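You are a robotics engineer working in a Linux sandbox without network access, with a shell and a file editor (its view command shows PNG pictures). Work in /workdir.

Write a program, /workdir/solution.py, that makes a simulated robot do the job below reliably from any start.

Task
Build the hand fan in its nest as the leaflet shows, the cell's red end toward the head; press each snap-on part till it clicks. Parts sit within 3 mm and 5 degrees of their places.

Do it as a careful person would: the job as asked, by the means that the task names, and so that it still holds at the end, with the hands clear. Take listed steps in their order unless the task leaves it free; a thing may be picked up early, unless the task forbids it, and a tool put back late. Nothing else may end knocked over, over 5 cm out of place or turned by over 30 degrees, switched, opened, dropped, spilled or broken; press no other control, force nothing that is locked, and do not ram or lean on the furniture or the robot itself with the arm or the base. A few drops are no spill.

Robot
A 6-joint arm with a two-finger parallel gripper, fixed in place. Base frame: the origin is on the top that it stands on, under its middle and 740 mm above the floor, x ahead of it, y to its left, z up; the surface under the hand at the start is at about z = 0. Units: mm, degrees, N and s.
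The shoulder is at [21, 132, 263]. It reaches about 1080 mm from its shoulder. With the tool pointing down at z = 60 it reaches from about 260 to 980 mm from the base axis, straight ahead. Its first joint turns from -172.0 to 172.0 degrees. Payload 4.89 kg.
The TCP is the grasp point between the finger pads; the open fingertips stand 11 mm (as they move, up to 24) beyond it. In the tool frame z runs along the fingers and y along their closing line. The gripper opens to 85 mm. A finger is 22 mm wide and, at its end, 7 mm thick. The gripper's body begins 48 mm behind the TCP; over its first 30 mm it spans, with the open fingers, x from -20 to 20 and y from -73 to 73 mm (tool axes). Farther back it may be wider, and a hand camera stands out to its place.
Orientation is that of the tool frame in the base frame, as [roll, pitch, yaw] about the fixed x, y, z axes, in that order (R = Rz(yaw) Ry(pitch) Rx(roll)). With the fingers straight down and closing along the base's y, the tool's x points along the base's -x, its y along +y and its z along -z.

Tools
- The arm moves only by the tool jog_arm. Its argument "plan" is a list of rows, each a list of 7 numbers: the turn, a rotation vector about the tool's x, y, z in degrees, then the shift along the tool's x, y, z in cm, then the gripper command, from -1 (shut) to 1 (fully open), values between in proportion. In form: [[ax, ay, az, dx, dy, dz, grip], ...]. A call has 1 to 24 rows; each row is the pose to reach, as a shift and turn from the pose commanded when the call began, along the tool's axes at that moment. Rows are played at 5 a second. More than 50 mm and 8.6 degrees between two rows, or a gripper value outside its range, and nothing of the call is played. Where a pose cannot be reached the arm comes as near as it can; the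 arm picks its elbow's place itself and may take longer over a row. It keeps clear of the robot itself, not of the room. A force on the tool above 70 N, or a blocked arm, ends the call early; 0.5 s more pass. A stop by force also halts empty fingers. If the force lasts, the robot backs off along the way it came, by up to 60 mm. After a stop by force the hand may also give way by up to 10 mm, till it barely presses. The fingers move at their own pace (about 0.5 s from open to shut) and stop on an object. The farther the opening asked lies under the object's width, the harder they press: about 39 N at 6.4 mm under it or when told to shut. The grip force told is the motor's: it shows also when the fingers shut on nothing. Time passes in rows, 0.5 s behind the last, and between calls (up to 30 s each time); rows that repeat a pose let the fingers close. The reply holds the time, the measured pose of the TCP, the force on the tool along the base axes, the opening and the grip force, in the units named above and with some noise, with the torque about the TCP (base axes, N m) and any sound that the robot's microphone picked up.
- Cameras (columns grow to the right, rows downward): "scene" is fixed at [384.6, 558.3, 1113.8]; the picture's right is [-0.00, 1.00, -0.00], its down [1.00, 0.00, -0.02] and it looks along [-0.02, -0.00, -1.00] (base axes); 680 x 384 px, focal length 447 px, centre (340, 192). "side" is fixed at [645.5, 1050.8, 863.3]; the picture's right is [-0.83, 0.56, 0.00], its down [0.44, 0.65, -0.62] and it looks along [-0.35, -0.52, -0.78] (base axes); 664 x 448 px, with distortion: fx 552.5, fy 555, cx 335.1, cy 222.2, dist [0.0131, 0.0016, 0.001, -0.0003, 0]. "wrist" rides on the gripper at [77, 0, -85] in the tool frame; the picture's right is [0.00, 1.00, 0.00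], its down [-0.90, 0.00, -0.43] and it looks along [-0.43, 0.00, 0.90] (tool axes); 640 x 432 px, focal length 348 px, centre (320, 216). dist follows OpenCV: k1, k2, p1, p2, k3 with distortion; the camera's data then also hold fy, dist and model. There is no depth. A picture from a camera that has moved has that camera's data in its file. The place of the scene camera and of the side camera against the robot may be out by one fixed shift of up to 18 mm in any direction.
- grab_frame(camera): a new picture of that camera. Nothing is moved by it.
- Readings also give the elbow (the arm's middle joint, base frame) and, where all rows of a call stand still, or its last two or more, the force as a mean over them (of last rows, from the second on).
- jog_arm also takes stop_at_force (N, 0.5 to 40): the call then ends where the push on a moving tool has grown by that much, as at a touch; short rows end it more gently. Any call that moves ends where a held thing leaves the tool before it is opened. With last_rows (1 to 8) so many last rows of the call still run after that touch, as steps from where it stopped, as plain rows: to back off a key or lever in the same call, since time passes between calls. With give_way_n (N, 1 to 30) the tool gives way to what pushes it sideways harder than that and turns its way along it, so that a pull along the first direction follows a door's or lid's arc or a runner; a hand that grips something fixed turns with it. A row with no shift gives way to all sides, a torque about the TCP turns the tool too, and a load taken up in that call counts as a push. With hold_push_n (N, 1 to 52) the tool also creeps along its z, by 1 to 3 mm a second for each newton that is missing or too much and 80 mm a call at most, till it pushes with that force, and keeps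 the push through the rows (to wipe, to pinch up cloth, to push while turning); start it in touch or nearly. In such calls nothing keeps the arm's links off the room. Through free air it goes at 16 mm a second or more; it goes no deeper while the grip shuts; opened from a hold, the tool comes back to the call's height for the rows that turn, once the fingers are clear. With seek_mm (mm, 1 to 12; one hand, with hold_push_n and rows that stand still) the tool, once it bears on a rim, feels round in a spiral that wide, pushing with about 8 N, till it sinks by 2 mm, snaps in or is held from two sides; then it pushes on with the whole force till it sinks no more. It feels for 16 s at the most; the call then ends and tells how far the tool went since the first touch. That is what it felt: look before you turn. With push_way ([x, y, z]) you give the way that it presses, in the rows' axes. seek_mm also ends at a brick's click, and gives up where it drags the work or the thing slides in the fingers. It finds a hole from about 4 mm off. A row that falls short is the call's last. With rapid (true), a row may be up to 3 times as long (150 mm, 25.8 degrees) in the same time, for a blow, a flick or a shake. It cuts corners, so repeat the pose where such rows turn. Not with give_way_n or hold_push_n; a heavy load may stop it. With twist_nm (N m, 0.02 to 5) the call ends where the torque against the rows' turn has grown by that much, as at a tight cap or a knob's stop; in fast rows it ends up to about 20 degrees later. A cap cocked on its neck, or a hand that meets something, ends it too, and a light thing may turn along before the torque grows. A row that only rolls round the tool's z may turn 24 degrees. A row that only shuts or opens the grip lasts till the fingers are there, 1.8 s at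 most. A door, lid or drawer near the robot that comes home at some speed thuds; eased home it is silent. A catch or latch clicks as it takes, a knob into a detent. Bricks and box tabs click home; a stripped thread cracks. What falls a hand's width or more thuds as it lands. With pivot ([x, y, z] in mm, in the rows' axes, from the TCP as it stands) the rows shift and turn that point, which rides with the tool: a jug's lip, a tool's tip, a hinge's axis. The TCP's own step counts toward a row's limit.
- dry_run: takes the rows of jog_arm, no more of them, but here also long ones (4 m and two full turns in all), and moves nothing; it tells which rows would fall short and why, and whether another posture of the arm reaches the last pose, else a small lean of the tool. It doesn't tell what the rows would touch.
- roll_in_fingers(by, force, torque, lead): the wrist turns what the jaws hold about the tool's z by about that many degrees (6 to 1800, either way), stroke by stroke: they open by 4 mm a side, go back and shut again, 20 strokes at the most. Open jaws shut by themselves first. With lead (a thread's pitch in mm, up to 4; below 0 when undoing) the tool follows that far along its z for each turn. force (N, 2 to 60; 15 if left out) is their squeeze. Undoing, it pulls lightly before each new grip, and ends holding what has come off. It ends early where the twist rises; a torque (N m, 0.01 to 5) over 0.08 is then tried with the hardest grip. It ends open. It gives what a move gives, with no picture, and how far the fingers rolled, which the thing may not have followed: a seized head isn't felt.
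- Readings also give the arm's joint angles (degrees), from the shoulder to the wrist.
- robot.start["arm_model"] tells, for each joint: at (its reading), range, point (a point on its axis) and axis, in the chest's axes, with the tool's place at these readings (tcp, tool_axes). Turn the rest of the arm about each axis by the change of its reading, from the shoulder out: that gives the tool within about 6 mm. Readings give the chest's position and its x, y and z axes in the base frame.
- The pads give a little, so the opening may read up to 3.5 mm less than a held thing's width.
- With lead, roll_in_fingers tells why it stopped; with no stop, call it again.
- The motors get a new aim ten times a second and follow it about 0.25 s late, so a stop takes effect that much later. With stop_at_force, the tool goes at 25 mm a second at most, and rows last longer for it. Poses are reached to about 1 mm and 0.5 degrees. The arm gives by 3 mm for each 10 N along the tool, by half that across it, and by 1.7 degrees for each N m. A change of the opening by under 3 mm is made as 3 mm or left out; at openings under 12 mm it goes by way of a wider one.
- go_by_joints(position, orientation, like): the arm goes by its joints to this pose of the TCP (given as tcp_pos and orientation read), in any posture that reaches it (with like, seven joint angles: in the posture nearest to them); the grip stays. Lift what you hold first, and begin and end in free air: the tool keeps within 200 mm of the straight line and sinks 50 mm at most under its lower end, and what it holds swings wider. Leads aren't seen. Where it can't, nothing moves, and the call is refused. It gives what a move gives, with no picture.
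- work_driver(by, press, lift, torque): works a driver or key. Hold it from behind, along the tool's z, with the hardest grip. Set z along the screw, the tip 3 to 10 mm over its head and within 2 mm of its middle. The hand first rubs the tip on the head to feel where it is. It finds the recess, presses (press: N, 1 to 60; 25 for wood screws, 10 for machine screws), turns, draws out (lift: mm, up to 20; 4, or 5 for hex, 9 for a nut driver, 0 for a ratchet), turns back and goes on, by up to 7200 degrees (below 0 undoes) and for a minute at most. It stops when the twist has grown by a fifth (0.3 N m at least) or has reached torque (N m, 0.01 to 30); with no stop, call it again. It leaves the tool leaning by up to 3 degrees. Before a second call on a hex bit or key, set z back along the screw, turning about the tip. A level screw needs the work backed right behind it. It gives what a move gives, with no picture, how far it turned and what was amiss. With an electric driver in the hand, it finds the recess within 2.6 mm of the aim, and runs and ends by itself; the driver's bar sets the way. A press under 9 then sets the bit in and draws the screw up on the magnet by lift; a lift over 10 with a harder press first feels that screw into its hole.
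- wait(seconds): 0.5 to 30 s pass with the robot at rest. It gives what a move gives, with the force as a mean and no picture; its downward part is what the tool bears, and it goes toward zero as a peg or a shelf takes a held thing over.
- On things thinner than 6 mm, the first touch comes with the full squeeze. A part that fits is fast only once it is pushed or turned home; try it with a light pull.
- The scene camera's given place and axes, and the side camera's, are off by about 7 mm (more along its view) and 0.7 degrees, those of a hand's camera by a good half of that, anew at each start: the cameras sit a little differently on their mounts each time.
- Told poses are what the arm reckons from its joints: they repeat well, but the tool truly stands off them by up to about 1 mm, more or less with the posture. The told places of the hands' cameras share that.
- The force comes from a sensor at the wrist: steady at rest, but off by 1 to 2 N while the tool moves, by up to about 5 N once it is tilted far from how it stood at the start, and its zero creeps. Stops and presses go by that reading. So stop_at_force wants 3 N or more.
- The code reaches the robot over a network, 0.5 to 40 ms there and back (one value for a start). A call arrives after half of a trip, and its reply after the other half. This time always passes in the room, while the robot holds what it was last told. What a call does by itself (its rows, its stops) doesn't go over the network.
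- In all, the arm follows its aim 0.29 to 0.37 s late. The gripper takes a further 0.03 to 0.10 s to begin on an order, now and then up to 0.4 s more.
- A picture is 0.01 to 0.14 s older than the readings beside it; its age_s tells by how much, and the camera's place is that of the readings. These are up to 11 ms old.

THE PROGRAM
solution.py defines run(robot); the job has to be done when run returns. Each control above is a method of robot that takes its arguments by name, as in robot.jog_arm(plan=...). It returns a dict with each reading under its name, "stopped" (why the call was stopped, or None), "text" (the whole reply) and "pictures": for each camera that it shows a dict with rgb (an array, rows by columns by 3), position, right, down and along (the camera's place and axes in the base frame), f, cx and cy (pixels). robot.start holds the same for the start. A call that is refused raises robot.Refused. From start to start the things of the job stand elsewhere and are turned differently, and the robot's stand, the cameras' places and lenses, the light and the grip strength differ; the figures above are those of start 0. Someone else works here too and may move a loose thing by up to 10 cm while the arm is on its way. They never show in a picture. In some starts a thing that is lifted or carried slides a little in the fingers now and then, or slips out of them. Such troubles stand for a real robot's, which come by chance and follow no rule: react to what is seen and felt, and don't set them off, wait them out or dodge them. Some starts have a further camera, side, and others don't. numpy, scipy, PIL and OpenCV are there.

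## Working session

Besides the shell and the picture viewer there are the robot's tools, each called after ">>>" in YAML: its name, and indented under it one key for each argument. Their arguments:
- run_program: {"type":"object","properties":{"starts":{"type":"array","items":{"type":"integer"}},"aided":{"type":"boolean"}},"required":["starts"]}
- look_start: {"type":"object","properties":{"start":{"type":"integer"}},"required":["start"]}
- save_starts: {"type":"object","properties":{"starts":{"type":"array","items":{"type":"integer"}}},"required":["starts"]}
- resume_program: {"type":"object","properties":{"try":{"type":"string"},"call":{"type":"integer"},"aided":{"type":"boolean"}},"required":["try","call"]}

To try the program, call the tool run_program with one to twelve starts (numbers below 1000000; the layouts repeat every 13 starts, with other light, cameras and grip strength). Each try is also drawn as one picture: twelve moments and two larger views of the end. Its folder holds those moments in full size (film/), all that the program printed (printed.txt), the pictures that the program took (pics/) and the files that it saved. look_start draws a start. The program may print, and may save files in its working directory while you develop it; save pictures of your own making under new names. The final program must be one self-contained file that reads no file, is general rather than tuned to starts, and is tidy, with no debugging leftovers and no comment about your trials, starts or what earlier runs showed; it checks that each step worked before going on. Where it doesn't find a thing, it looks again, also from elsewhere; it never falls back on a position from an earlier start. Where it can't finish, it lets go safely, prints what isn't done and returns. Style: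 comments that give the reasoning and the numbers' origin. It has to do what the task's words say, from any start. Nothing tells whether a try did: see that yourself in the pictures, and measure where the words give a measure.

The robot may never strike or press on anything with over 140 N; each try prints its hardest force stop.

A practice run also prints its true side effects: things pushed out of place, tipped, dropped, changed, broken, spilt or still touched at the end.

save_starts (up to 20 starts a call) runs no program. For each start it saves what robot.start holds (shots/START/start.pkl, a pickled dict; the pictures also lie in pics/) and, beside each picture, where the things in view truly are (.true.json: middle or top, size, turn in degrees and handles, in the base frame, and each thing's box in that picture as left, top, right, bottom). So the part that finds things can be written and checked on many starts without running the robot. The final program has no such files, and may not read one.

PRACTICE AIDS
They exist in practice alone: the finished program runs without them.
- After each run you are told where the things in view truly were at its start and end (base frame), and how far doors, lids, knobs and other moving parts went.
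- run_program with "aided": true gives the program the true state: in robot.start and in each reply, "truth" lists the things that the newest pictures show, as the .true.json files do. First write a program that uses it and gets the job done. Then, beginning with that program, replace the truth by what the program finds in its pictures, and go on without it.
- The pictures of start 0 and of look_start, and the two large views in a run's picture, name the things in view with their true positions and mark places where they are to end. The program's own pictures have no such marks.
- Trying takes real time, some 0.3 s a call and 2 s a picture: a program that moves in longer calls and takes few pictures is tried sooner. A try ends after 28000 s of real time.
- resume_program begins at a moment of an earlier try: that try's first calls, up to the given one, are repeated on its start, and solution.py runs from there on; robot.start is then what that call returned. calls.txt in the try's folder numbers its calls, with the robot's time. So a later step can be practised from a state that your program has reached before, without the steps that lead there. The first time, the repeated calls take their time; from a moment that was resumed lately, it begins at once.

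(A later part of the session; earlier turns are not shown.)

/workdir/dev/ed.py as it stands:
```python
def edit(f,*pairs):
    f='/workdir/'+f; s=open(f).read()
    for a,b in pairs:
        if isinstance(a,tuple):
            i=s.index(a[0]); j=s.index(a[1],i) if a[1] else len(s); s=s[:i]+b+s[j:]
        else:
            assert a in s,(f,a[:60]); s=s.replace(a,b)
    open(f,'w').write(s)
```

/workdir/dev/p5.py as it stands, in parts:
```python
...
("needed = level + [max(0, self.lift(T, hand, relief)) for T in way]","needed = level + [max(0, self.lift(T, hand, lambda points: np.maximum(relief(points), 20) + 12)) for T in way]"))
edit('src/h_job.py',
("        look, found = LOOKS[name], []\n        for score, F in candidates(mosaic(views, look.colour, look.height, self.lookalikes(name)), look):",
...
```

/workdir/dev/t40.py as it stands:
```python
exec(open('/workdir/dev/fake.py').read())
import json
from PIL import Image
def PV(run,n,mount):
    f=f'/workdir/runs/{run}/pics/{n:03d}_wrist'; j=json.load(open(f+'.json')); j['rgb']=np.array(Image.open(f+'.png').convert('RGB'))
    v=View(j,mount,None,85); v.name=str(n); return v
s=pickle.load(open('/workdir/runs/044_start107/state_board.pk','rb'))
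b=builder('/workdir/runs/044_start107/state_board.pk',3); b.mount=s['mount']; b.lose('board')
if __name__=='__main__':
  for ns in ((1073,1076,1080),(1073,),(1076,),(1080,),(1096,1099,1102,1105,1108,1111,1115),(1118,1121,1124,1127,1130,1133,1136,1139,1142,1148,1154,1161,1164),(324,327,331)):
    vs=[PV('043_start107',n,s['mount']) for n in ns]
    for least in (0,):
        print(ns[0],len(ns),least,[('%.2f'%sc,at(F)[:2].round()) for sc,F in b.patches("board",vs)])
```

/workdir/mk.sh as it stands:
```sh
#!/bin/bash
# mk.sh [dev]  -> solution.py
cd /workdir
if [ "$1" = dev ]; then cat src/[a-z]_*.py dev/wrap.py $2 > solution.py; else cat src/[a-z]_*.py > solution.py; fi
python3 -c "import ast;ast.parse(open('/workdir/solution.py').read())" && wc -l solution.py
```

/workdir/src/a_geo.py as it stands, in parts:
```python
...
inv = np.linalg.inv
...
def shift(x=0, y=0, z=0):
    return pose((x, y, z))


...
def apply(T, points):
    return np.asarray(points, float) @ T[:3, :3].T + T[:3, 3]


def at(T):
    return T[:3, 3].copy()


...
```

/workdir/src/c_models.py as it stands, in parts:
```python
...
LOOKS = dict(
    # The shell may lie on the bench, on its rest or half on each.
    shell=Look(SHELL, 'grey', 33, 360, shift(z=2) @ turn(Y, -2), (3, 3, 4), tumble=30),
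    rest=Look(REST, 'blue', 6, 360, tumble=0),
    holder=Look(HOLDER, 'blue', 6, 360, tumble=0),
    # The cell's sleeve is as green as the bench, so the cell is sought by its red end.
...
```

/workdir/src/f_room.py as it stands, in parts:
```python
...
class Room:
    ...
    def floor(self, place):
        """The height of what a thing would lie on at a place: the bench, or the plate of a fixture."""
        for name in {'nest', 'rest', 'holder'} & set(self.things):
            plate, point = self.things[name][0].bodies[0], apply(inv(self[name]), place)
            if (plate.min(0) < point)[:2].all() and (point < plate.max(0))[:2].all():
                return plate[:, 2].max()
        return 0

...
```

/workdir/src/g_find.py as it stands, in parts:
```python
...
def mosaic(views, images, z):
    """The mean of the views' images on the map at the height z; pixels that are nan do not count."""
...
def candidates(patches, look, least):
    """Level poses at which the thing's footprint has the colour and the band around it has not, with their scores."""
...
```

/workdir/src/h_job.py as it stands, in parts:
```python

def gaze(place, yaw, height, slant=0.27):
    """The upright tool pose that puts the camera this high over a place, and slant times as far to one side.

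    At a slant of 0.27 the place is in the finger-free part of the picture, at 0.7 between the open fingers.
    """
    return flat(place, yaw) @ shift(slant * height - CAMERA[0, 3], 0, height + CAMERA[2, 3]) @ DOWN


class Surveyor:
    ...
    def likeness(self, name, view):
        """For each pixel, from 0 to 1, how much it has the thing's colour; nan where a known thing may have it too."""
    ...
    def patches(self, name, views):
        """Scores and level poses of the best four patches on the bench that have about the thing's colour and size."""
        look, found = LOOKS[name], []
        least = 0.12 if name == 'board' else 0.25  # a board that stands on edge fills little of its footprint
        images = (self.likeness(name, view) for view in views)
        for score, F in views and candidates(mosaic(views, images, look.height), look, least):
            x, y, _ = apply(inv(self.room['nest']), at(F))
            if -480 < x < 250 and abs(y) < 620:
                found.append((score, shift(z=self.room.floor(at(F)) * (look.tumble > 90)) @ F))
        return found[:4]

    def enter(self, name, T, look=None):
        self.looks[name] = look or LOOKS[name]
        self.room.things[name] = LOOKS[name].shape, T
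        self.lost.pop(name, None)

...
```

```bash
cd /workdir && cat > /tmp/e.py <<'EOF'
exec(open('/workdir/dev/ed.py').read())
edit('src/h_job.py',
(("        look, found = LOOKS[name], []\n        least = 0.12","    def enter(self"),
'''        if not views:
            return []
        look, found = LOOKS[name], []
        colours = mosaic(views, (self.likeness(name, view) for view in views), look.height)
        # A board that stands on edge fills little of its footprint.
        for least in (0.25, 0.12) if name == 'board' else (0.25,):
            for score, F in [] if found else candidates(colours, look, least):
                x, y, _ = apply(inv(self.room['nest']), at(F))
                if -480 < x < 250 and abs(y) < 620:
                    found.append((score, shift(z=self.room.floor(at(F)) * (look.tumble > 90)) @ F))
        return found[:4]

'''))
EOF
python3 /tmp/e.py && ./mk.sh dev && python3 dev/t40.py; cat src/d_vision.py
```

```text
1968 solution.py
1073 3 0 [('0.44', array([ 194., -628.]))]
1073 1 0 [('0.42', array([ 194., -632.])), ('0.42', array([ 194., -630.]))]
1076 1 0 [('0.31', array([ 188., -628.]))]
1080 1 0 [('0.66', array([ 198., -626.]))]
1096 7 0 [('0.45', array([ 192., -626.]))]
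1118 13 0 [('0.31', array([ 184., -624.]))]
324 3 0 [('0.93', array([  78., -622.]))]

# ---------------------------------------------------------------- pictures

# Maps of the bench cover all that the arm reaches, in cells of 2 mm; columns run along x and rows along y.
MESH, EXTENT, MAP = 2, 1100, (1101, 1101)


def cells(points):
    return ((np.asarray(points)[..., :2] + EXTENT) / MESH).round().astype(np.int32)


def disc(radius):
    size = 2 * round(radius / MESH) + 1
    return cv2.getStructuringElement(cv2.MORPH_ELLIPSE, (size, size))


# The hand camera in the tool frame, from the robot's data sheet.
CAMERA = pose((77, 0, -85), np.array([[0, 1, 0], [-0.90277, 0, -0.43013], [-0.43013, 0, 0.90277]]).T)


def reach_of_tips(gap):
    """How far the fingertips stand beyond the TCP: they swing on 57 mm links (11 mm open, 24.6 at most)."""
    return 11.2 + 0.96 * (np.sqrt(57.15 ** 2 - (gap / 2 - 4.9) ** 2) - 43.05)


def finger_boxes(gap):
    """Pad, finger and links of each side, as boxes in the tool frame."""
    tip, y = reach_of_tips(gap), gap / 2
    side = [box(-11, 11, y, y + 7.5, tip - 38, tip),
            np.vstack([rectangle(-8, 8, y + 7, y + 9, tip - 10), box(-8, 8, y + 7, y + 21, tip - 55, tip - 22)]),
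            np.vstack([rectangle(-19, 19, y - 1, y + 27, tip - 40), rectangle(-20, 20, 5, 73, -55)])]
    return [corners * (1, sign, 1) for corners in side for sign in (1, -1)]


class View:
    """A picture with its camera; for the hand camera, also the correction to its told pose, the TCP and the gap."""

    def __init__(self, picture, mount=np.eye(4), tcp=None, gap=None):
        self.rgb = picture['rgb'].astype(np.float32)
        self.size = np.array(self.rgb.shape[1::-1])
        axes = Rotation.from_matrix(np.array([picture[k] for k in ('right', 'down', 'along')]).T)
        self.told = pose(picture['position'], axes.as_matrix())
        if tcp is not None:
            # The told places of the camera and of the TCP disagree by up to 1 mm; moves go by the TCP's.
            self.told[:3, 3] += tcp - at(self.told @ inv(CAMERA))
        self.camera = self.told @ mount
        self.hand = self.told @ inv(CAMERA)
        self.focal = np.array([picture['f'], picture.get('fy', picture['f'])])
        self.centre = np.array([picture['cx'], picture['cy']]) - 0.5
        self.robot = [POLE, *STAND.bodies, *(apply(self.hand, body) for body in (finger_boxes(gap) if gap else []))]
        self.screens = [faces(body) for body in self.robot]
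        smooth = cv2.GaussianBlur(self.rgb, (0, 0), 0.7)
        self.slopes = [cv2.Sobel(smooth, -1, dx, 1 - dx, scale=1 / 8) for dx in (1, 0)]
        # Most of a picture is plain, so the median slope tells the grain; an edge has to stand well over it.
        self.faint = 0.8 + 2 * np.median(norm(self.slopes[0], axis=2))

    def hide(self, shape, T):
        """From now on, edges behind the shape at the pose T are not expected to show."""
        self.screens += [planes @ inv(T) for planes in shape.solids]

    def project(self, points, camera=None):
        local = apply(inv(self.camera if camera is None else camera), points)
        return self.centre + self.focal * local[..., :2] / np.maximum(local[..., 2:], 1)

    def inside(self, pixels, margin=3):
        return ((pixels > margin) & (pixels < self.size - 1 - margin)).all(-1)

    @property
    def matrix(self):
        """Takes points of the base frame to pixels, both in homogeneous form."""
        return np.vstack([np.c_[np.diag(self.focal), self.centre], Z]) @ inv(self.camera)[:3]

    @property
    def rays(self):
        """The direction in which each pixel looks."""
        pixels = np.dstack(np.meshgrid(*map(np.arange, self.size)))
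        return np.dstack([(pixels - self.centre) / self.focal, np.ones(self.size[::-1])]) @ self.camera[:3, :3].T

    def plan(self, image, z):
        """An image of this view's size redrawn on the map, as if all that it shows lay at the height z."""
        places = np.array([[MESH, 0, -EXTENT], [0, MESH, -EXTENT], [0, 0, z], [0, 0, 1]])
        return cv2.warpPerspective(image.astype(np.float32), self.matrix @ places, MAP,
                                   flags=cv2.INTER_LINEAR | cv2.WARP_INVERSE_MAP)

    def silhouette(self, bodies, brush=5):
        """Which pixels the convex bodies (corners in the base frame) take up, painted with a brush that wide."""
        mask = np.zeros(self.size[::-1], np.uint8)
        for body in bodies:
            depth = apply(inv(self.camera), body)[:, 2] - 10
            ahead = body[depth > 0]
            # What reaches behind the camera is cut off 10 mm before it.
            cuts = [a + (b - a) * p / (p - q) for a, p in zip(ahead, depth[depth > 0])
                    for b, q in zip(body[depth <= 0], depth[depth <= 0])]
            if len(ahead):
                cv2.fillConvexPoly(mask, cv2.convexHull(self.project([*ahead, *cuts]).round().astype(np.int32)), 1)
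        return cv2.dilate(mask, np.ones((brush, brush))) > 0

    def colours(self):
        """For each pixel, from 0 to 1, how much it looks like each material; brightness does not count."""
        r, g, b = np.log(cv2.GaussianBlur(self.rgb, (0, 0), 0.8) + 5).transpose(2, 0, 1)

        def over(value, limit):
            return np.clip(0.5 + (value - limit) / 0.1, 0, 1)

        # As (r - g, b - g) the bench reads about (-0.6, -0.17), white and grey (0, 0), the blue things (-0.4, 0.3
        # or more) and the board (-0.6, -0.35). Glare draws each toward white. The board's green is only some 0.16
        # yellower than the bench's, which colour casts could undo, so it is judged against the bench.
        yellow = g - b + 0.25 * (r - g)
        bench = np.median(np.append(yellow[(g - r > 0.3) & (g > b)], 0))
        return dict(grey=over(r - g, -0.17) * over(g - r, -0.35) * over(g - b, -0.12), red=over(r - g, 0.45),
                    blue=over(b - g, 0.08), green=over(yellow - bench, 0.09) * over(g - r, 0.17))

    def off_hue(self, mask):
        """For each pixel, from 0 to 1, how much it is greener than most of the mask, which shows a dark blue plate."""
        r, g, b = cv2.GaussianBlur(self.rgb, (0, 0), 0.8).transpose(2, 0, 1)
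        # Neither shade nor glare alters this angle. It is 19 degrees on the plates and 25 to 30 on the blue parts.
        hue = np.degrees(np.arctan2(g - r, b - r))
        return np.clip((hue - np.median(hue[mask]) - 3) / 2, 0, 1)

    def clarity(self):
        """How well each pixel shows the bench: best straight under the camera, not at all behind the robot."""
        steepness = np.maximum(-self.rays[..., 2] / norm(self.rays, axis=2), 0)
        return steepness.astype(np.float32) ** 8 * (steepness > 0.5) * ~self.silhouette(self.robot)

    def tint(self, bodies, colour):
        """The share of the bodies' silhouette that has the colour, as far as the robot leaves it in sight."""
        mask = self.silhouette(bodies, 1) & ~self.silhouette(self.robot)
        return self.colours[colour][mask].sum() / (mask.sum() + 10)

    def brightness(self, points):
        """How bright the picture is at the points; 1 is where its brightest twentieth begins."""
        columns, rows = np.clip(self.project(points).round(), 0, self.size - 1).astype(int).T
        return (np.median(self.rgb[rows, columns]) + 1) / np.percentile(self.rgb, 95)

    def outline(self, shape, T):
        """The shape's edge points that should show, with their pixels and the edges' normals there."""
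        points, tangents = shape.edges(apply(inv(T), at(self.camera)))
        pixels = self.project(apply(T, points))
        along = self.project(apply(T, points + 0.1 * tangents)) - pixels
        normals = along[:, ::-1] * (-1, 1) / (norm(along, axis=1, keepdims=True) + 1e-9)
        keep = self.inside(pixels) & ~hidden(apply(T, points), at(self.camera), self.screens)
        return points[keep], pixels[keep], normals[keep]

    def changes(self, earlier):
        """For each pixel, from 0 to 1, how much it shows something else than an earlier view from the same place."""
        places = at(self.camera) + self.rays * (25 - self.camera[2, 3]) / self.rays[..., 2:]
        then = cv2.remap(earlier.rgb, earlier.project(places).astype(np.float32), None, cv2.INTER_LINEAR,
                         borderMode=cv2.BORDER_REPLICATE)
        # The shell's play in the nest may have moved its edges and its fine grille by a pixel or two.
        now, then = (np.log(cv2.GaussianBlur(rgb, (0, 0), 1.5) + 25) for rgb in (self.rgb, then))
        now -= np.median(now - then, axis=(0, 1))  # the exposure varies
        excess = now - np.clip(now, cv2.erode(then, np.ones((3, 3))), cv2.dilate(then, np.ones((3, 3))))
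        # A change of hue cannot be a shadow, so it counts threefold.
        change = abs(excess).max(2) + 2 * np.ptp(excess, axis=2)
        return np.clip(change / 0.15 - 0.3, 0, 1) * ~self.silhouette(self.robot)

    def keep(self, mask):
        """Forgets all edges but those in or next to the mask."""
        mask = cv2.dilate(mask.astype(np.uint8), np.ones((5, 5)))[..., None]
        self.slopes = [slope * mask for slope in self.slopes]

    def directions(self, blur=0):
        """The edges' directions as double angles: a match scores 1, texture averages 0, and contrast hardly counts."""
        gx, gy = self.slopes
        xx, xy, yy = (gx * gx).sum(2), (gx * gy).sum(2), (gy * gy).sum(2)
        field = np.dstack([xx - yy, 2 * xy]) / (xx + yy + 4 * self.faint ** 2)[..., None]
        return cv2.GaussianBlur(field, (0, 0), blur) if blur else field

    def nearest_edges(self, pixels, normals, reach):
        """For each pixel, the offset along its normal to the best edge within reach (nan if none)."""
        steps = np.arange(-reach - 0.5, reach + 0.6, 0.5)
        where = (pixels[:, None] + steps[:, None] * normals[:, None]).astype(np.float32)
        gx, gy = (cv2.remap(g, where, None, cv2.INTER_CUBIC) for g in self.slopes)
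        nx, ny = normals.T[:, :, None, None]
        across, along = norm(gx * nx + gy * ny, axis=2), norm(gx * ny - gy * nx, axis=2)
        before, here, after = across[:, :-2], across[:, 1:-1], across[:, 2:]
        peak = (here >= before) & (here > after) & (here > self.faint) & (here > 1.5 * along[:, 1:-1])
        merit = peak * here / (here + 3 * self.faint) * (1 - 0.6 * (steps[1:-1] / reach) ** 2)
        best = np.arange(len(pixels)), merit.argmax(1)
        vertex = 0.25 * (before - after)[best] / np.minimum((before - 2 * here + after)[best], -1e-6)
        return np.where(peak[best], steps[1:-1][best[1]] + vertex, np.nan)


def lattice(radius, step, height=0):
    """Shifts a step apart, within a radius sideways and a height up and down."""
    level, upright = (np.arange(-(span // step), span // step + 1) * step for span in (radius, height))
    return np.array([p for p in itertools.product(level, level, upright) if norm(p[:2]) <= radius])


def distinct(pixels):
    """The numbers of those pixels that are left when each square of four keeps one."""
    return np.sort(np.unique(pixels // 2 @ (1, 1000), return_index=True)[1])


def search(views, shape, guesses, shifts, blur=0):
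    """Tries each guess with all the shifts; gives the poses whose edges best follow the pictures', best first."""
    fields, results = [view.directions(blur) for view in views], []
    for T in guesses:
        scores = np.zeros(len(shifts))
        for view, field in zip(views, fields):
            points, pixels, normals = view.outline(shape, T)
            count = len(distinct(pixels))
            if count:
                some = distinct(pixels)[np.linspace(0, count - 1, min(count, 160 // len(views))).astype(int)]
                lens = view.matrix.astype(np.float32)
                starts, steps = lens[:, :3] @ apply(T, points[some]).T + lens[:, 3:], lens[:, :3] @ shifts.T
                u, v, w = starts.astype(np.float32)[:, :, None] + steps.astype(np.float32)[:, None]
                nx, ny = normals[some].T
                found = cv2.remap(field, u / w, v / w, cv2.INTER_LINEAR)
                scores += ((nx * nx - ny * ny) @ found[..., 0] + 2 * nx * ny @ found[..., 1]) * count / len(some)
        results.append((scores.max(), pose(shifts[scores.argmax()]) @ T))
    return [T for _, T in sorted(results, key=lambda result: -result[0])]


def refine(views, shape, T, freedom, reaches=(3, 2, 1.5), frame=None, mount_freedom=(0,) * 6, seen=None):
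    """Fits the shape's pose to the edges in the views.

    freedom holds how far the pose may plausibly be off along and about each axis of the frame (0: not at all; the
    frame is the shape's own if none is given), mount_freedom the same for the hand camera, which is then corrected
    in the views. seen may give for each view the pose at which the shape appears in it, if that is far from T.
    Gives the pose and the support: the share of the shape's edges that the pictures show within a pixel.
    """
    spread = np.r_[freedom, mount_freedom].astype(float)
    free = np.flatnonzero(spread)
    cameras = [view.camera for view in views]
    frame = T if frame is None else frame
    x, support = np.zeros(12), 0

    def moved(x):
        return frame @ nudge(x[:6]) @ inv(frame) @ T

    for reach in reaches:
        pairs, expected = [], 0
        for view, camera, start in zip(views, cameras, seen or [moved(x)] * len(views)):
            points, pixels, normals = view.outline(shape, start)
            expected += len(points)
            if len(points):
                offsets = view.nearest_edges(pixels, normals, reach)
                ok = ~np.isnan(offsets)
                pairs.append((view, camera, points[ok], (pixels * normals).sum(1)[ok] + offsets[ok], normals[ok]))
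        if sum(len(pair[2]) for pair in pairs) < 12:
            return T, 0

        def misses(x):
            placed, mount = moved(x), nudge(x[6:])
            return np.concatenate([(view.project(apply(placed, points), camera @ mount) * normals).sum(1) - found
                                   for view, camera, points, found, normals in pairs])

        for _ in range(4):
            r = misses(x)
            J = np.stack([(misses(x + 0.01 * np.eye(12)[i]) - r) / 0.01 for i in free], axis=1)
            # Cauchy weights drop false edges. Neighbouring samples err alike, so 40 count as independent per view.
            scale = max(0.4, reach / 4, np.median(np.abs(r)))
            w = min(1, 40 * len(views) / len(r)) / (0.4 ** 2 * (1 + (r / scale) ** 2))
            x[free] -= np.linalg.solve(J.T @ (w[:, None] * J) + np.diag(spread[free] ** -2),
                                       J.T @ (w * r) + x[free] / spread[free] ** 2)
        for view, camera in zip(views, cameras):
            view.camera = camera @ nudge(x[6:])
        support, seen = (np.abs(misses(x)) < 1).sum() / expected, None
    return moved(x), support
```

```bash
cd /workdir && cat > /tmp/e.py <<'EOF'
exec(open('/workdir/dev/ed.py').read())
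edit('src/h_job.py',
(("        if not views:\n            return []\n        look, found","    def enter(self"),
'''        look, found = LOOKS[name], []
        images = (self.likeness(name, view) for view in views)
        # A board that stands on edge fills little of its footprint, so failing all else a faint patch counts for it.
        least = FAIR_PATCH / 2 if name == 'board' else FAIR_PATCH
        for score, F in views and candidates(mosaic(views, images, look.height), look, least):
            x, y, _ = apply(inv(self.room['nest']), at(F))
            if -480 < x < 250 and abs(y) < 620:
                found.append((score, shift(z=self.room.floor(at(F)) * (look.tumble > 90)) @ F))
        return ([patch for patch in found if patch[0] > FAIR_PATCH] or found)[:4]

'''),
("\ndef gaze(place", "\n\nFAIR_PATCH = 0.25  # a part that lies free scores 0.5 to 1; one that is tipped or half hidden, half of that\n\n\ndef gaze(place"))
EOF
python3 /tmp/e.py && head -8 src/h_job.py && tail -4 src/g_find.py && ./mk.sh dev && python3 dev/t40.py; cat src/b_shape.py src/c_models.py
```

```text
FAIR_PATCH = 0.25  # a part that lies free scores 0.5 to 1; one that is tipped or half hidden, half of that


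def gaze(place, yaw, height, slant=0.27):
    """The upright tool pose that puts the camera this high over a place, and slant times as far to one side.

    T = best([T] + [shift(z=z) @ T @ flip for flip in flips for z in (-5, 0, 5)])
    if shape is KNOB:
        T = max((T, T @ flips[0]), key=lambda T: hole_in_sight(views, T))
    return refine(views, shape, T, freedom, (2, 1.5), T @ pose(shape.middle))
1970 solution.py
1073 3 0 [('0.44', array([ 194., -628.]))]
1073 1 0 [('0.42', array([ 194., -632.])), ('0.42', array([ 194., -630.]))]
1076 1 0 [('0.31', array([ 188., -628.]))]
1080 1 0 [('0.66', array([ 198., -626.]))]
1096 7 0 [('0.45', array([ 192., -626.]))]
1118 13 0 [('0.31', array([ 184., -624.]))]
324 3 0 [('0.93', array([  78., -622.]))]

# ---------------------------------------------------------------- shapes

def rectangle(x0, x1, y0, y1, z):
    return np.array([(x0, y0, z), (x1, y0, z), (x1, y1, z), (x0, y1, z)], float)


def box(x0, x1, y0, y1, z0, z1):
    return np.vstack([rectangle(x0, x1, y0, y1, z0), rectangle(x0, x1, y0, y1, z1)])


def circle(radius, z, x=0, y=0):
    sides = int(np.clip(3 * radius, 12, 64))
    # Widened so that the middles of the sides, where edges are sampled, lie on the circle.
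    radius = radius / np.cos(np.pi / sides)
    return np.array([radius * heading(360 * k / sides) + (x, y, z) for k in range(sides)])


def cylinder(radius, z0, z1, x=0, y=0):
    return np.vstack([circle(radius, z0, x, y), circle(radius, z1, x, y)])


def faces(corners):
    """The planes that bound the convex hull of the corners."""
    return np.unique(ConvexHull(corners).equations.round(5), axis=0)


def hidden(points, eye, solids):
    """Which points lie in, or seen from the eye behind, one of the convex solids."""
    result = np.zeros(len(points), bool)
    for planes in solids:
        # Each solid is shrunk by 0.15 mm so that it does not hide its own edges.
        a = points @ planes[:, :3].T + planes[:, 3] + 0.15
        b = planes[:, :3] @ eye + planes[:, 3] + 0.15
        crossing = a / np.where(a == b, 1e-9, a - b)
        enters = np.where(a > 0, np.where(b < a, crossing, 9), 0).max(1)
        leaves = np.where((b > 0) & (b > a), crossing, 1).min(1)
        result |= enters < leaves
    return result


class Shape:
    """A thing's edges, sampled at a spacing, and the room that it takes.

    solids are convex pieces, given by their corners, whose edges show; marks and undersides are loops of edges on
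    faces that look up and down; screens only hide edges. The room is that of the solids and screens, or the bulk.
    """

    def __init__(self, spacing, solids=(), marks=(), screens=(), undersides=(), bulk=()):
        samples = []

        def edge(a, b, left, right, sharp):
            count = max(1, round(norm(b - a) / spacing))
            for k in range(count):
                samples.append([*(a + (b - a) * (k + 0.5) / count), *unit(b - a), *left, *right, sharp])

        for corners in solids:
            hull = ConvexHull(corners)
            normals = hull.equations[:, :3]
            for i, j in ((i, j) for i, row in enumerate(hull.neighbors) for j in row if i < j):
                if normals[i] @ normals[j] < 0.99999:
                    a, b = corners[np.intersect1d(hull.simplices[i], hull.simplices[j])]
                    # Two faces that both show differ enough in shade only at a bend of over 50 degrees.
                    edge(a, b, normals[i], normals[j], normals[i] @ normals[j] < 0.64)
        for loops, normal in ((marks, Z), (undersides, -Z)):
            for a, b in (side for loop in loops for side in zip(loop, np.roll(loop, -1, axis=0))):
                edge(a, b, normal, normal, True)
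        self.samples = np.array(samples)
        self.solids = [faces(corners) for corners in (*solids, *screens)]
        self.bodies = list(bulk) or [*solids, *screens]
        self.corners = np.vstack(self.bodies)
        self.middle = (self.corners.min(0) + self.corners.max(0)) / 2
        self.radius = norm(self.corners - self.middle, axis=1).max()

    def placed(self, T):
        return [apply(T, body) for body in self.bodies]

    def plus(self, other, T):
        """This shape with another fixed to it at the pose T."""
        both = copy.copy(self)
        points, *directions, sharp = np.split(other.samples, [3, 6, 9, 12], axis=1)
        moved = np.hstack([apply(T, points), *(d @ T[:3, :3].T for d in directions), sharp])
        both.samples = np.vstack([self.samples, moved])
        both.solids = self.solids + [planes @ inv(T) for planes in other.solids]
        both.bodies = self.bodies + other.placed(T)
        both.corners = np.vstack(both.bodies)
        return both

    def edges(self, eye):
        """Points and directions of the edges that show from the eye (in the shape's frame)."""
        points, tangents, left, right, sharp = np.split(self.samples, [3, 6, 9, 12], axis=1)
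        first, second = (((eye - points) * n).sum(1) > 0 for n in (left, right))
        shows = (first != second) | (first & (sharp[:, 0] > 0))
        shows[shows] = ~hidden(points[shows], eye, self.solids)
        return points[shows], tangents[shows]


# ---------------------------------------------------------------- the things
# Sizes were measured in calibrated pictures. Unless noted, a thing's origin is the middle of its
# underside, z is up, and x points toward the fan's head once the thing is fitted.

def extruded(x0, x1, profile):
    """A bar along x whose cross-section is the (y, z) profile and its mirror image."""
    return np.array([(x, sign * y, z) for x in (x0, x1) for sign in (1, -1) for y, z in profile])


def chamfered(radius, z0, z1, chamfer, x=0):
    return np.vstack([cylinder(radius, z0, z1 - chamfer, x), circle(radius - chamfer, z1, x)])


# The robot's own slab, pedestal and pole, in the base frame.
STAND = Shape(50, [box(-110, 150, -215, 130, 68, 104), cylinder(100, 0, 68, 30)])
POLE = cylinder(30, 104, 700, -70, -170)
# Nest: origin on the bench under the ring's centre.
NEST_TOP = 12.2
NEST_PIECES = [box(-185, 59.8, -64.7, 64.7, 0, NEST_TOP), cylinder(50, NEST_TOP, 22.2),
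               box(-67, -53, -18.3, 18.3, NEST_TOP, 23)]
NEST = Shape(3, NEST_PIECES, bulk=NEST_PIECES + [box(-135, -122, 18 * s, 28 * s, 0, 33) for s in (1, -1)])
# Leaflet: origin at the middle of its front foot; it leans back, toward +x, by 35 degrees.
LEAFLET = Shape(6, marks=[np.array([(0, -210, 1), (0, 210, 1), (185, 210, 265), (185, -210, 265)])],
                bulk=[box(0.7 * (z - 12), 193, -210, 210, 0, z) for z in range(12, 277, 12)])
REST = Shape(3, [box(-101, 101, -52, 52, 0, 6), box(-76, -64, -22, 22, 6, 16.5)])
# Shell: origin under the head's centre. Its rim and the top of its handle are what shows well.
BOWL = [np.array([r * heading(a + side) + z * Z for side in (0, 15) for r, z in ((37, 8), (41, 8), (41, 43), (46, 43))])
        for a in range(0, 360, 15)] + [cylinder(37, 0, 8.5)]
TROUGH = [box(-135, -44, -18.1, 18.1, 11, 15), box(-140, -133, -18.1, 18.1, 11, 26),
          *(box(-135, -44, 16.3 * s, 18.1 * s, 11, 26) for s in (1, -1))]
SHELL = Shape(2, [np.vstack([circle(46.1, 42.6), circle(46, 37.4)])],
              [circle(40.9, 43.4), rectangle(-135.3, -47, -18.1, 18.1, 26.1),
               rectangle(-133.2, -47, -16.3, 16.3, 26.1)],
              [cylinder(44, 14, 41.9)], bulk=BOWL + TROUGH)
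MOTOR = Shape(1, [np.vstack([circle(11.6, 0), circle(11.95, 15.8)]), cylinder(1, 17, 24)], [circle(3.15, 16.7)])
BLADE = np.array([(-2.3, 10.9, 8.9), (-8, 18.5, 9), (-11.6, 23.7, 9), (-12.4, 27.8, 9), (-11.3, 32.3, 9),
                  (-6.9, 33.4, 7.7), (0, 34.3, 5.4), (7.6, 33, 3.3), (12.2, 27.7, 2.6), (13.6, 20.7, 2.6),
                  (11.4, 14.8, 2.6), (7, 8.4, 2.2)])
BLADES, HUB = [apply(turn(Z, 72 * k), BLADE) for k in range(5)], chamfered(10.9, 0, 17.5, 0.9)
ROTOR = Shape(1.5, [], BLADES + [circle(10, 17.5)], [HUB], BLADES + [circle(10.9, 0)], [HUB, cylinder(34.5, 2, 9.2)])
# Board: upright, its chamfered edge down and its components toward -x.
SOCKET = box(-4, -0.8, -4.25, 4.25, 11.2, 17.6)
BOARD = Shape(1, [extruded(-0.8, 0.8, [(12, 0), (13, 1), (13, 19.8)]), SOCKET], screens=[box(-5, -0.8, -8, 8, 2, 8)])
# Of a board that stands in a slot, only the top edge and the socket under it show clearly.
BOARD_TOP = Shape(1, [SOCKET], [rectangle(-0.8, 0.8, -13, 13, 19.8)], BOARD.bodies[:1])
# Cell: origin at its centre, the red end toward +x.
CELL = Shape(1.5, [apply(turn(Y, 90), chamfered(9.1, 19, 32.5, 0.5)),
                   apply(turn(Y, -90), chamfered(9.1, -19, 32.5, 0.5))])
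COVER = Shape(1.5, [extruded(-44.4, 44.4, [(18.1, 3.4), (18.1, 9), (16, 12.8), (11.3, 14.8)]),
                    chamfered(3, 14.8, 20.5, 0.6, 20.1)], [circle(0.9, 14.8, 2.1, y) for y in (-5, 0, 5)],
              undersides=[rectangle(-42.7, 44.4, -15.5, 15.5, 1)])
KNOB = Shape(1, [cylinder(8.1, 0, 9.3)], undersides=[circle(3.4, 0)])
# Tail loop: origin under the slotted face.
TAIL = Shape(1.2, [extruded(-10.1, 0, [(17, 0), (17, 19.9), (11.7, 24.3)]), box(-23.5, -18.4, -16.6, 16.6, 0, 8),
                   *(box(-18.4, -10.1, 13.6 * s, 16.6 * s, 0, 8) for s in (1, -1)), box(-0.1, 0, -3.3, 3.3, 0, 14)])
GUARD = Shape(2, [cylinder(40.2, 0.9, 3.9)], [circle(36.9, 3.9), circle(15.3, 3.7), circle(11, 12.9)],
              [chamfered(12, 3.7, 12.9, 1)], [circle(36.9, 0.9), circle(15.3, 0.9)])
CAP = Shape(1.2, [cylinder(16.1, 0, 10.3)], undersides=[circle(12.3, 0)])
# Cell holder: its slot for the board runs along x through two pairs of posts; four more posts keep the cell.
HOLDER = Shape(1.5, [box(-50, 50, -40, 40, 0, 6.2)]
               + [box(x, x + 5.3, 1.1 * s, 4 * s, 6.2, 14.3) for x in (-42, -15.2) for s in (1, -1)],
               screens=[box(x, x + 2.5, 21 * s, 27.5 * s, 6.2, 14.3) for x in (11, 32) for s in (1, -1)])
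SLOTS = [shift(-26, 0, 6.2) @ turn(Z, side) for side in (90, -90)]

# How the loose things lie about: their colour and the height at which most of it shows, the turn after which they
# look the same (0: any), their pose over a level frame, how far they may be off it in height, roll and pitch, the
# piece that has the colour, if not all of it has, and how far they can tip over when they fall.
Look = collections.namedtuple('Look', 'shape colour height period lying play patch tumble',
                              defaults=(shift(), (0.15, 0, 0), None, 180))
LOOKS = dict(
    # The shell may lie on the bench, on its rest or half on each.
    shell=Look(SHELL, 'grey', 33, 360, shift(z=2) @ turn(Y, -2), (3, 3, 4), tumble=30),
    rest=Look(REST, 'blue', 6, 360, tumble=0),
    holder=Look(HOLDER, 'blue', 6, 360, tumble=0),
    # The cell's sleeve is as green as the bench, so the cell is sought by its red end.
    cell=Look(CELL, 'red', 18, 360, shift(-25.75, 0, 9.2), patch=CELL.bodies[0]),
    rotor=Look(ROTOR, 'blue', 7, 72),
    knob=Look(KNOB, 'blue', 6, 0),
    guard=Look(GUARD, 'grey', 4, 0),
    cover=Look(COVER, 'grey', 10, 360),
    cap=Look(CAP, 'grey', 6, 0),
    motor=Look(MOTOR, 'grey', 10, 0),
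    tail=Look(TAIL, 'grey', 12, 360),
    # The board lies on its components, its top edge toward +x.
    board=Look(BOARD, 'green', 6, 360, shift(z=5.4) @ turn(Y, 4.5) @ turn(Z, 180) @ turn(Y, -90) @ shift(z=-10)))
BOARD_ON_BACK = shift(z=0.8) @ turn(Y, 90) @ shift(z=-10)
STANDING_BOARD = Look(BOARD_TOP, 'grey', 18, 360, patch=rectangle(-4, -0.8, -4.25, 4.25, 17.6))

# The parts in the leaflet's order. x, tips: where on the part the fingertips go, so that they stay clear of the
# shell; width: what the pads hold there; top: the height of the face to press on; seat: the part's pose in the
# shell (the shell's in the nest); mouth: its height there where it first comes near anything on the way down.
Part = collections.namedtuple('Part', 'x tips width top seat mouth')
PARTS = dict(
    shell=Part(-85, 13, 36.2, None, shift(0, 0, NEST_TOP), 24),
    motor=Part(0, 7, 23.9, 16, shift(0, 0, 4.5), 11),
    rotor=Part(0, 9.5, 21.6, 17.5, shift(0, 0, 21), 32),
    board=Part(-5, 13.5, 26, None, shift(-53.9, 0, 12.9), 26),
    cell=Part(0, -2, 18.2, 9.1, shift(-96.5, 0, 21.5), 33),
    cover=Part(0, 3.5, 36.2, 14.8, shift(-90.9, 0, 22.3), 31),
    knob=Part(0, 2.5, 15.8, 9.3, shift(-70.8, 0, 36.4), 43),
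    tail=Part(-12, 4, 34.4, 24.3, shift(-135.8, 0, 11), 37),
    guard=Part(0, 5.5, 24, 12.9, shift(0, 0, 39.1), 44),
    cap=Part(0, 2.5, 31.8, 10.3, shift(0, 0, 42.1), 52))


def all_round(z, width):
    return [(shift(z=z) @ turn(Z, yaw), width) for yaw in range(0, 180, 15)]


# Where a part can be pinched, however it lies: poses whose y axis runs from pad to pad, and the width there.
PINCHES = dict(
    shell=[(shift(x, 0, 20), 36.2) for x in (-85, -70, -105)],
    motor=all_round(8, 23.9) + all_round(13, 23.9),
    rotor=all_round(14, 21.6) + all_round(6, 68),
    board=[(shift(z=z), 26) for z in (10, 4, 16)] + [(shift(0, y, 10) @ turn(X, 90), 19.8) for y in (0, -8, 8)]
    + [(shift(-3.4, 0, 14.4), 8.5), (shift(-3.4, 0, 9.8) @ turn(X, 90), 15.6)],
    cell=[(shift(x) @ turn(X, roll), 18.2) for x in (0, -15, 15) for roll in (0, 20, -20)],
    cover=[(shift(x, 0, 7), 36.2) for x in (0, -25, 30)] + [(shift(-10, 0, 7.4) @ turn(X, 90), 14.8)],
    knob=all_round(4.7, 15.8),
    tail=[(shift(-5, 0, 10), 34.4), (shift(-17, 0, 4), 33.2), (shift(-11.75, 0, 4) @ turn(Z, 90), 23.5)],
    guard=all_round(9, 24) + all_round(2.4, 80.4),
    cap=all_round(5.2, 31.8))
```

```bash
cd /workdir && cat > /tmp/e.py <<'EOF'
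exec(open('/workdir/dev/ed.py').read())
edit('src/h_job.py',("\n\nFAIR_PATCH = 0.25","\n\n# ---------------------------------------------------------------- watching the bench\n\nFAIR_PATCH = 0.25"))
EOF
python3 /tmp/e.py && ./mk.sh dev
```

```text
1972 solution.py
```

>>> run_program:
  starts: [120,121,122,123,124,125]

```text
start 120: the program ran to its end; ended at 1074 s after 758 calls; force stops 0; side effects: none; picture: runs/050_start120/film.png
truly, at the start (base frame, mm): rear shell middle [249.0, -405.0, 26.0], turned -40.0 degrees; circuit board middle [172.0, -837.0, 3.0], turned -90.0 degrees; fan motor middle [323.0, -218.0, 12.0], turned 59.0 degrees; small rotor middle [274.0, -110.0, 8.0], turned 131.0 degrees; battery cell middle [171.0, -677.0, 15.0], turned -104.0 degrees; handle cover middle [331.0, -647.0, 10.0], turned 74.0 degrees; speed knob middle [434.0, -714.0, 5.0], turned -39.0 degrees; tail loop middle [190.0, -144.0, 12.0], turned -155.0 degrees; front guard middle [372.0, -800.0, 6.0], turned 98.0 degrees; hub cap middle [272.0, -831.0, 5.0], turned -145.0 degrees; hand fan leaflet middle [560.0, -440.0, 133.0], turned -84.0 degrees; shell rest middle [301.0, -330.0, 8.0], turned -90.0 degrees
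truly, at the end (base frame, mm): rear shell middle [332.0, -500.0, 33.0], turned -90.0 degrees; circuit board middle [323.0, -500.0, 35.0], turned -90.0 degrees; fan motor middle [380.0, -500.0, 29.0], turned -164.0 degrees; small rotor middle [380.0, -499.0, 41.0], turned -33.0 degrees; battery cell middle [283.0, -500.0, 34.0], turned -90.0 degrees; handle cover middle [289.0, -500.0, 45.0], turned -91.0 degrees; speed knob middle [309.0, -500.0, 54.0], turned 141.0 degrees; tail loop middle [233.0, -500.0, 35.0], turned -91.0 degrees; front guard middle [380.0, -500.0, 57.0], turned -82.0 degrees; hub cap middle [380.0, -500.0, 60.0], turned 34.0 degrees; shell rest middle [301.0, -330.0, 8.0], turned -90.0 degrees; cell holder middle [177.0, -655.0, 7.0], turned -104.0 degrees; hand fan leaflet middle [560.0, -440.0, 133.0], turned -84.0 degrees
motor: stopped in row 4: the held thing left the tool; the commanded pose is now the measured one
motor: the motor has slid in the fingers
tail: stopped in row 13: the held thing left the tool; the commanded pose is now the measured one
The fan is built.

start 121: the program ran to its end; ended at 1033 s after 819 calls; force stops 0; side effects: none; picture: runs/050_start121/film.png
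truly, at the start (base frame, mm): rear shell middle [179.0, 393.0, 24.0], turned 85.0 degrees; circuit board middle [231.0, 768.0, 3.0], turned 88.0 degrees; fan motor middle [422.0, 623.0, 12.0], turned -30.0 degrees; small rotor middle [168.0, 267.0, 8.0], turned 84.0 degrees; battery cell middle [345.0, 734.0, 15.0], turned 97.0 degrees; handle cover middle [132.0, 698.0, 10.0], turned 98.0 degrees; speed knob middle [398.0, 843.0, 5.0], turned -32.0 degrees; tail loop middle [400.0, 307.0, 12.0], turned -49.0 degrees; front guard middle [148.0, 858.0, 7.0], turned 176.0 degrees; hub cap middle [480.0, 600.0, 5.0], turned 44.0 degrees; shell rest middle [246.0, 396.0, 8.0], turned 96.0 degrees
truly, at the end (base frame, mm): rear shell middle [217.0, 550.0, 33.0], turned 90.0 degrees; circuit board middle [226.0, 550.0, 35.0], turned 90.0 degrees; fan motor middle [170.0, 550.0, 29.0], turned -31.0 degrees; small rotor middle [169.0, 550.0, 41.0], turned 76.0 degrees; battery cell middle [267.0, 550.0, 34.0], turned 90.0 degrees; handle cover middle [261.0, 550.0, 45.0], turned 90.0 degrees; speed knob middle [241.0, 550.0, 54.0], turned -33.0 degrees; tail loop middle [317.0, 550.0, 36.0], turned 90.0 degrees; front guard middle [170.0, 550.0, 57.0], turned 52.0 degrees; hub cap middle [170.0, 550.0, 60.0], turned 44.0 degrees; shell rest middle [246.0, 396.0, 8.0], turned 96.0 degrees; cell holder middle [348.0, 711.0, 7.0], turned 97.0 degrees; hand fan leaflet middle [-53.0, 547.0, 133.0], turned 89.0 degrees
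cell: the cell has slid in the fingers
guard: stopped in row 8: the held thing left the tool; the commanded pose is now the measured one
The fan is built.

start 122: the program ran to its end; ended at 921 s after 670 calls; force stops 0; side effects: none; picture: runs/050_start122/film.png
truly, at the start (base frame, mm): rear shell middle [112.0, 382.0, 24.0], turned 89.0 degrees; circuit board middle [143.0, 862.0, 3.0], turned 144.0 degrees; fan motor middle [361.0, 528.0, 12.0], turned -139.0 degrees; small rotor middle [386.0, 437.0, 8.0], turned 120.0 degrees; battery cell middle [286.0, 759.0, 15.0], turned 97.0 degrees; handle cover middle [237.0, 915.0, 10.0], turned 9.0 degrees; speed knob middle [203.0, 706.0, 5.0], turned -162.0 degrees; tail loop middle [238.0, 182.0, 12.0], turned -83.0 degrees; front guard middle [97.0, 707.0, 7.0], turned -23.0 degrees; hub cap middle [416.0, 703.0, 5.0], turned 179.0 degrees; shell rest middle [201.0, 351.0, 8.0], turned 93.0 degrees
truly, at the end (base frame, mm): rear shell middle [167.0, 550.0, 33.0], turned 90.0 degrees; circuit board middle [176.0, 550.0, 35.0], turned 90.0 degrees; fan motor middle [120.0, 550.0, 29.0], turned -140.0 degrees; small rotor middle [120.0, 551.0, 41.0], turned 6.0 degrees; battery cell middle [217.0, 550.0, 33.0], turned 90.0 degrees; handle cover middle [211.0, 550.0, 45.0], turned 90.0 degrees; speed knob middle [191.0, 550.0, 54.0], turned -162.0 degrees; tail loop middle [267.0, 550.0, 36.0], turned 90.0 degrees; front guard middle [120.0, 550.0, 57.0], turned -23.0 degrees; hub cap middle [120.0, 550.0, 60.0], turned 178.0 degrees; shell rest middle [201.0, 351.0, 8.0], turned 93.0 degrees; hand fan leaflet middle [-98.0, 471.0, 133.0], turned 92.0 degrees; cell holder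 middle [289.0, 737.0, 7.0], turned 97.0 degrees
rotor: the rotor is no longer where it was seen
The fan is built.

start 123: the program ran to its end; ended at 877 s after 635 calls; force stops 0; side effects: none; picture: runs/050_start123/film.png
truly, at the start (base frame, mm): rear shell middle [379.0, 543.0, 22.0], turned -60.0 degrees; circuit board middle [418.0, 398.0, 3.0], turned 79.0 degrees; fan motor middle [113.0, 437.0, 12.0], turned -13.0 degrees; small rotor middle [437.0, 321.0, 8.0], turned 3.0 degrees; battery cell middle [389.0, 730.0, 15.0], turned 55.0 degrees; handle cover middle [154.0, 691.0, 10.0], turned 67.0 degrees; speed knob middle [235.0, 682.0, 5.0], turned -47.0 degrees; tail loop middle [315.0, 144.0, 12.0], turned -17.0 degrees; front guard middle [211.0, 826.0, 6.0], turned -21.0 degrees; hub cap middle [514.0, 880.0, 5.0], turned -56.0 degrees; hand fan leaflet middle [-32.0, 546.0, 133.0], turned 88.0 degrees; shell rest middle [249.0, 380.0, 8.0], turned 90.0 degrees
truly, at the end (base frame, mm): rear shell middle [217.0, 550.0, 33.0], turned 90.0 degrees; circuit board middle [226.0, 550.0, 35.0], turned 90.0 degrees; fan motor middle [170.0, 550.0, 29.0], turned -13.0 degrees; small rotor middle [170.0, 551.0, 41.0], turned 4.0 degrees; battery cell middle [267.0, 550.0, 33.0], turned 90.0 degrees; handle cover middle [261.0, 550.0, 45.0], turned 90.0 degrees; speed knob middle [241.0, 550.0, 54.0], turned -48.0 degrees; tail loop middle [317.0, 550.0, 35.0], turned 90.0 degrees; front guard middle [170.0, 550.0, 57.0], turned -21.0 degrees; hub cap middle [170.0, 550.0, 60.0], turned -56.0 degrees; shell rest middle [249.0, 380.0, 8.0], turned 90.0 degrees; hand fan leaflet middle [-32.0, 546.0, 133.0], turned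 88.0 degrees; cell holder middle [376.0, 711.0, 7.0], turned 56.0 degrees
board: stopped in row 19: the held thing left the tool; the commanded pose is now the measured one
The fan is built.

start 124: the program ran to its end; ended at 1054 s after 826 calls; force stops 0; side effects: none; picture: runs/050_start124/film.png
truly, at the start (base frame, mm): rear shell middle [333.0, 343.0, 20.0], turned -95.0 degrees; circuit board middle [67.0, 780.0, 3.0], turned -6.0 degrees; fan motor middle [292.0, 452.0, 12.0], turned -39.0 degrees; small rotor middle [220.0, 119.0, 8.0], turned -60.0 degrees; battery cell middle [223.0, 790.0, 15.0], turned 93.0 degrees; handle cover middle [351.0, 826.0, 10.0], turned -95.0 degrees; speed knob middle [405.0, 773.0, 5.0], turned 122.0 degrees; tail loop middle [128.0, 267.0, 12.0], turned -25.0 degrees; front guard middle [67.0, 689.0, 7.0], turned 68.0 degrees; hub cap middle [279.0, 596.0, 5.0], turned -54.0 degrees; shell rest middle [149.0, 380.0, 8.0], turned 90.0 degrees; hand fan leaflet middle [-134.0, 481.0, 133.0], turned 87.0 degrees
truly, at the end (base frame, mm): rear shell middle [117.0, 550.0, 33.0], turned 90.0 degrees; circuit board middle [126.0, 550.0, 35.0], turned 90.0 degrees; fan motor middle [70.0, 550.0, 29.0], turned -159.0 degrees; small rotor middle [71.0, 550.0, 41.0], turned -98.0 degrees; battery cell middle [167.0, 550.0, 34.0], turned 98.0 degrees; handle cover middle [161.0, 550.0, 45.0], turned 90.0 degrees; speed knob middle [141.0, 550.0, 54.0], turned 122.0 degrees; tail loop middle [217.0, 550.0, 36.0], turned 89.0 degrees; front guard middle [70.0, 550.0, 57.0], turned 68.0 degrees; hub cap middle [70.0, 550.0, 60.0], turned -54.0 degrees; shell rest middle [149.0, 380.0, 8.0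], turned 90.0 degrees; hand fan leaflet middle [-134.0, 481.0, 133.0], turned 87.0 degrees; cell holder middle [224.0, 767.0, 7.0], turned 93.0 degrees
motor: the motor is no longer where it was seen
The fan is built.

start 125: the program ran to its end; ended at 899 s after 687 calls; force stops 0; side effects: none; picture: runs/050_start125/film.png
truly, at the start (base frame, mm): rear shell middle [172.0, -620.0, 23.0], turned 163.0 degrees; circuit board middle [426.0, -524.0, 3.0], turned 165.0 degrees; fan motor middle [292.0, -893.0, 12.0], turned -67.0 degrees; small rotor middle [452.0, -609.0, 8.0], turned -73.0 degrees; battery cell middle [344.0, -248.0, 15.0], turned 60.0 degrees; handle cover middle [488.0, -227.0, 10.0], turned -165.0 degrees; speed knob middle [227.0, -319.0, 5.0], turned -8.0 degrees; tail loop middle [236.0, -809.0, 12.0], turned 121.0 degrees; front guard middle [395.0, -84.0, 6.0], turned 171.0 degrees; hub cap middle [168.0, -314.0, 5.0], turned 129.0 degrees; cell holder middle [333.0, -267.0, 7.0], turned 60.0 degrees
truly, at the end (base frame, mm): rear shell middle [218.0, -450.0, 33.0], turned 90.0 degrees; circuit board middle [227.0, -450.0, 35.0], turned 90.0 degrees; fan motor middle [170.0, -450.0, 29.0], turned -135.0 degrees; small rotor middle [171.0, -449.0, 41.0], turned -68.0 degrees; battery cell middle [267.0, -450.0, 33.0], turned 90.0 degrees; handle cover middle [261.0, -450.0, 45.0], turned 90.0 degrees; speed knob middle [241.0, -450.0, 54.0], turned -9.0 degrees; tail loop middle [317.0, -450.0, 35.0], turned 90.0 degrees; front guard middle [170.0, -450.0, 57.0], turned 171.0 degrees; hub cap middle [170.0, -450.0, 60.0], turned 128.0 degrees; shell rest middle [249.0, -620.0, 8.0], turned 90.0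 degrees; cell holder middle [333.0, -267.0, 7.0], turned 60.0 degrees; hand fan leaflet middle [10.0, -591.0, 133.0], turned 89.0 degrees
motor: stopped in row 9: the held thing left the tool; the commanded pose is now the measured one
cover: the cover has slid in the fingers
The fan is built.
```

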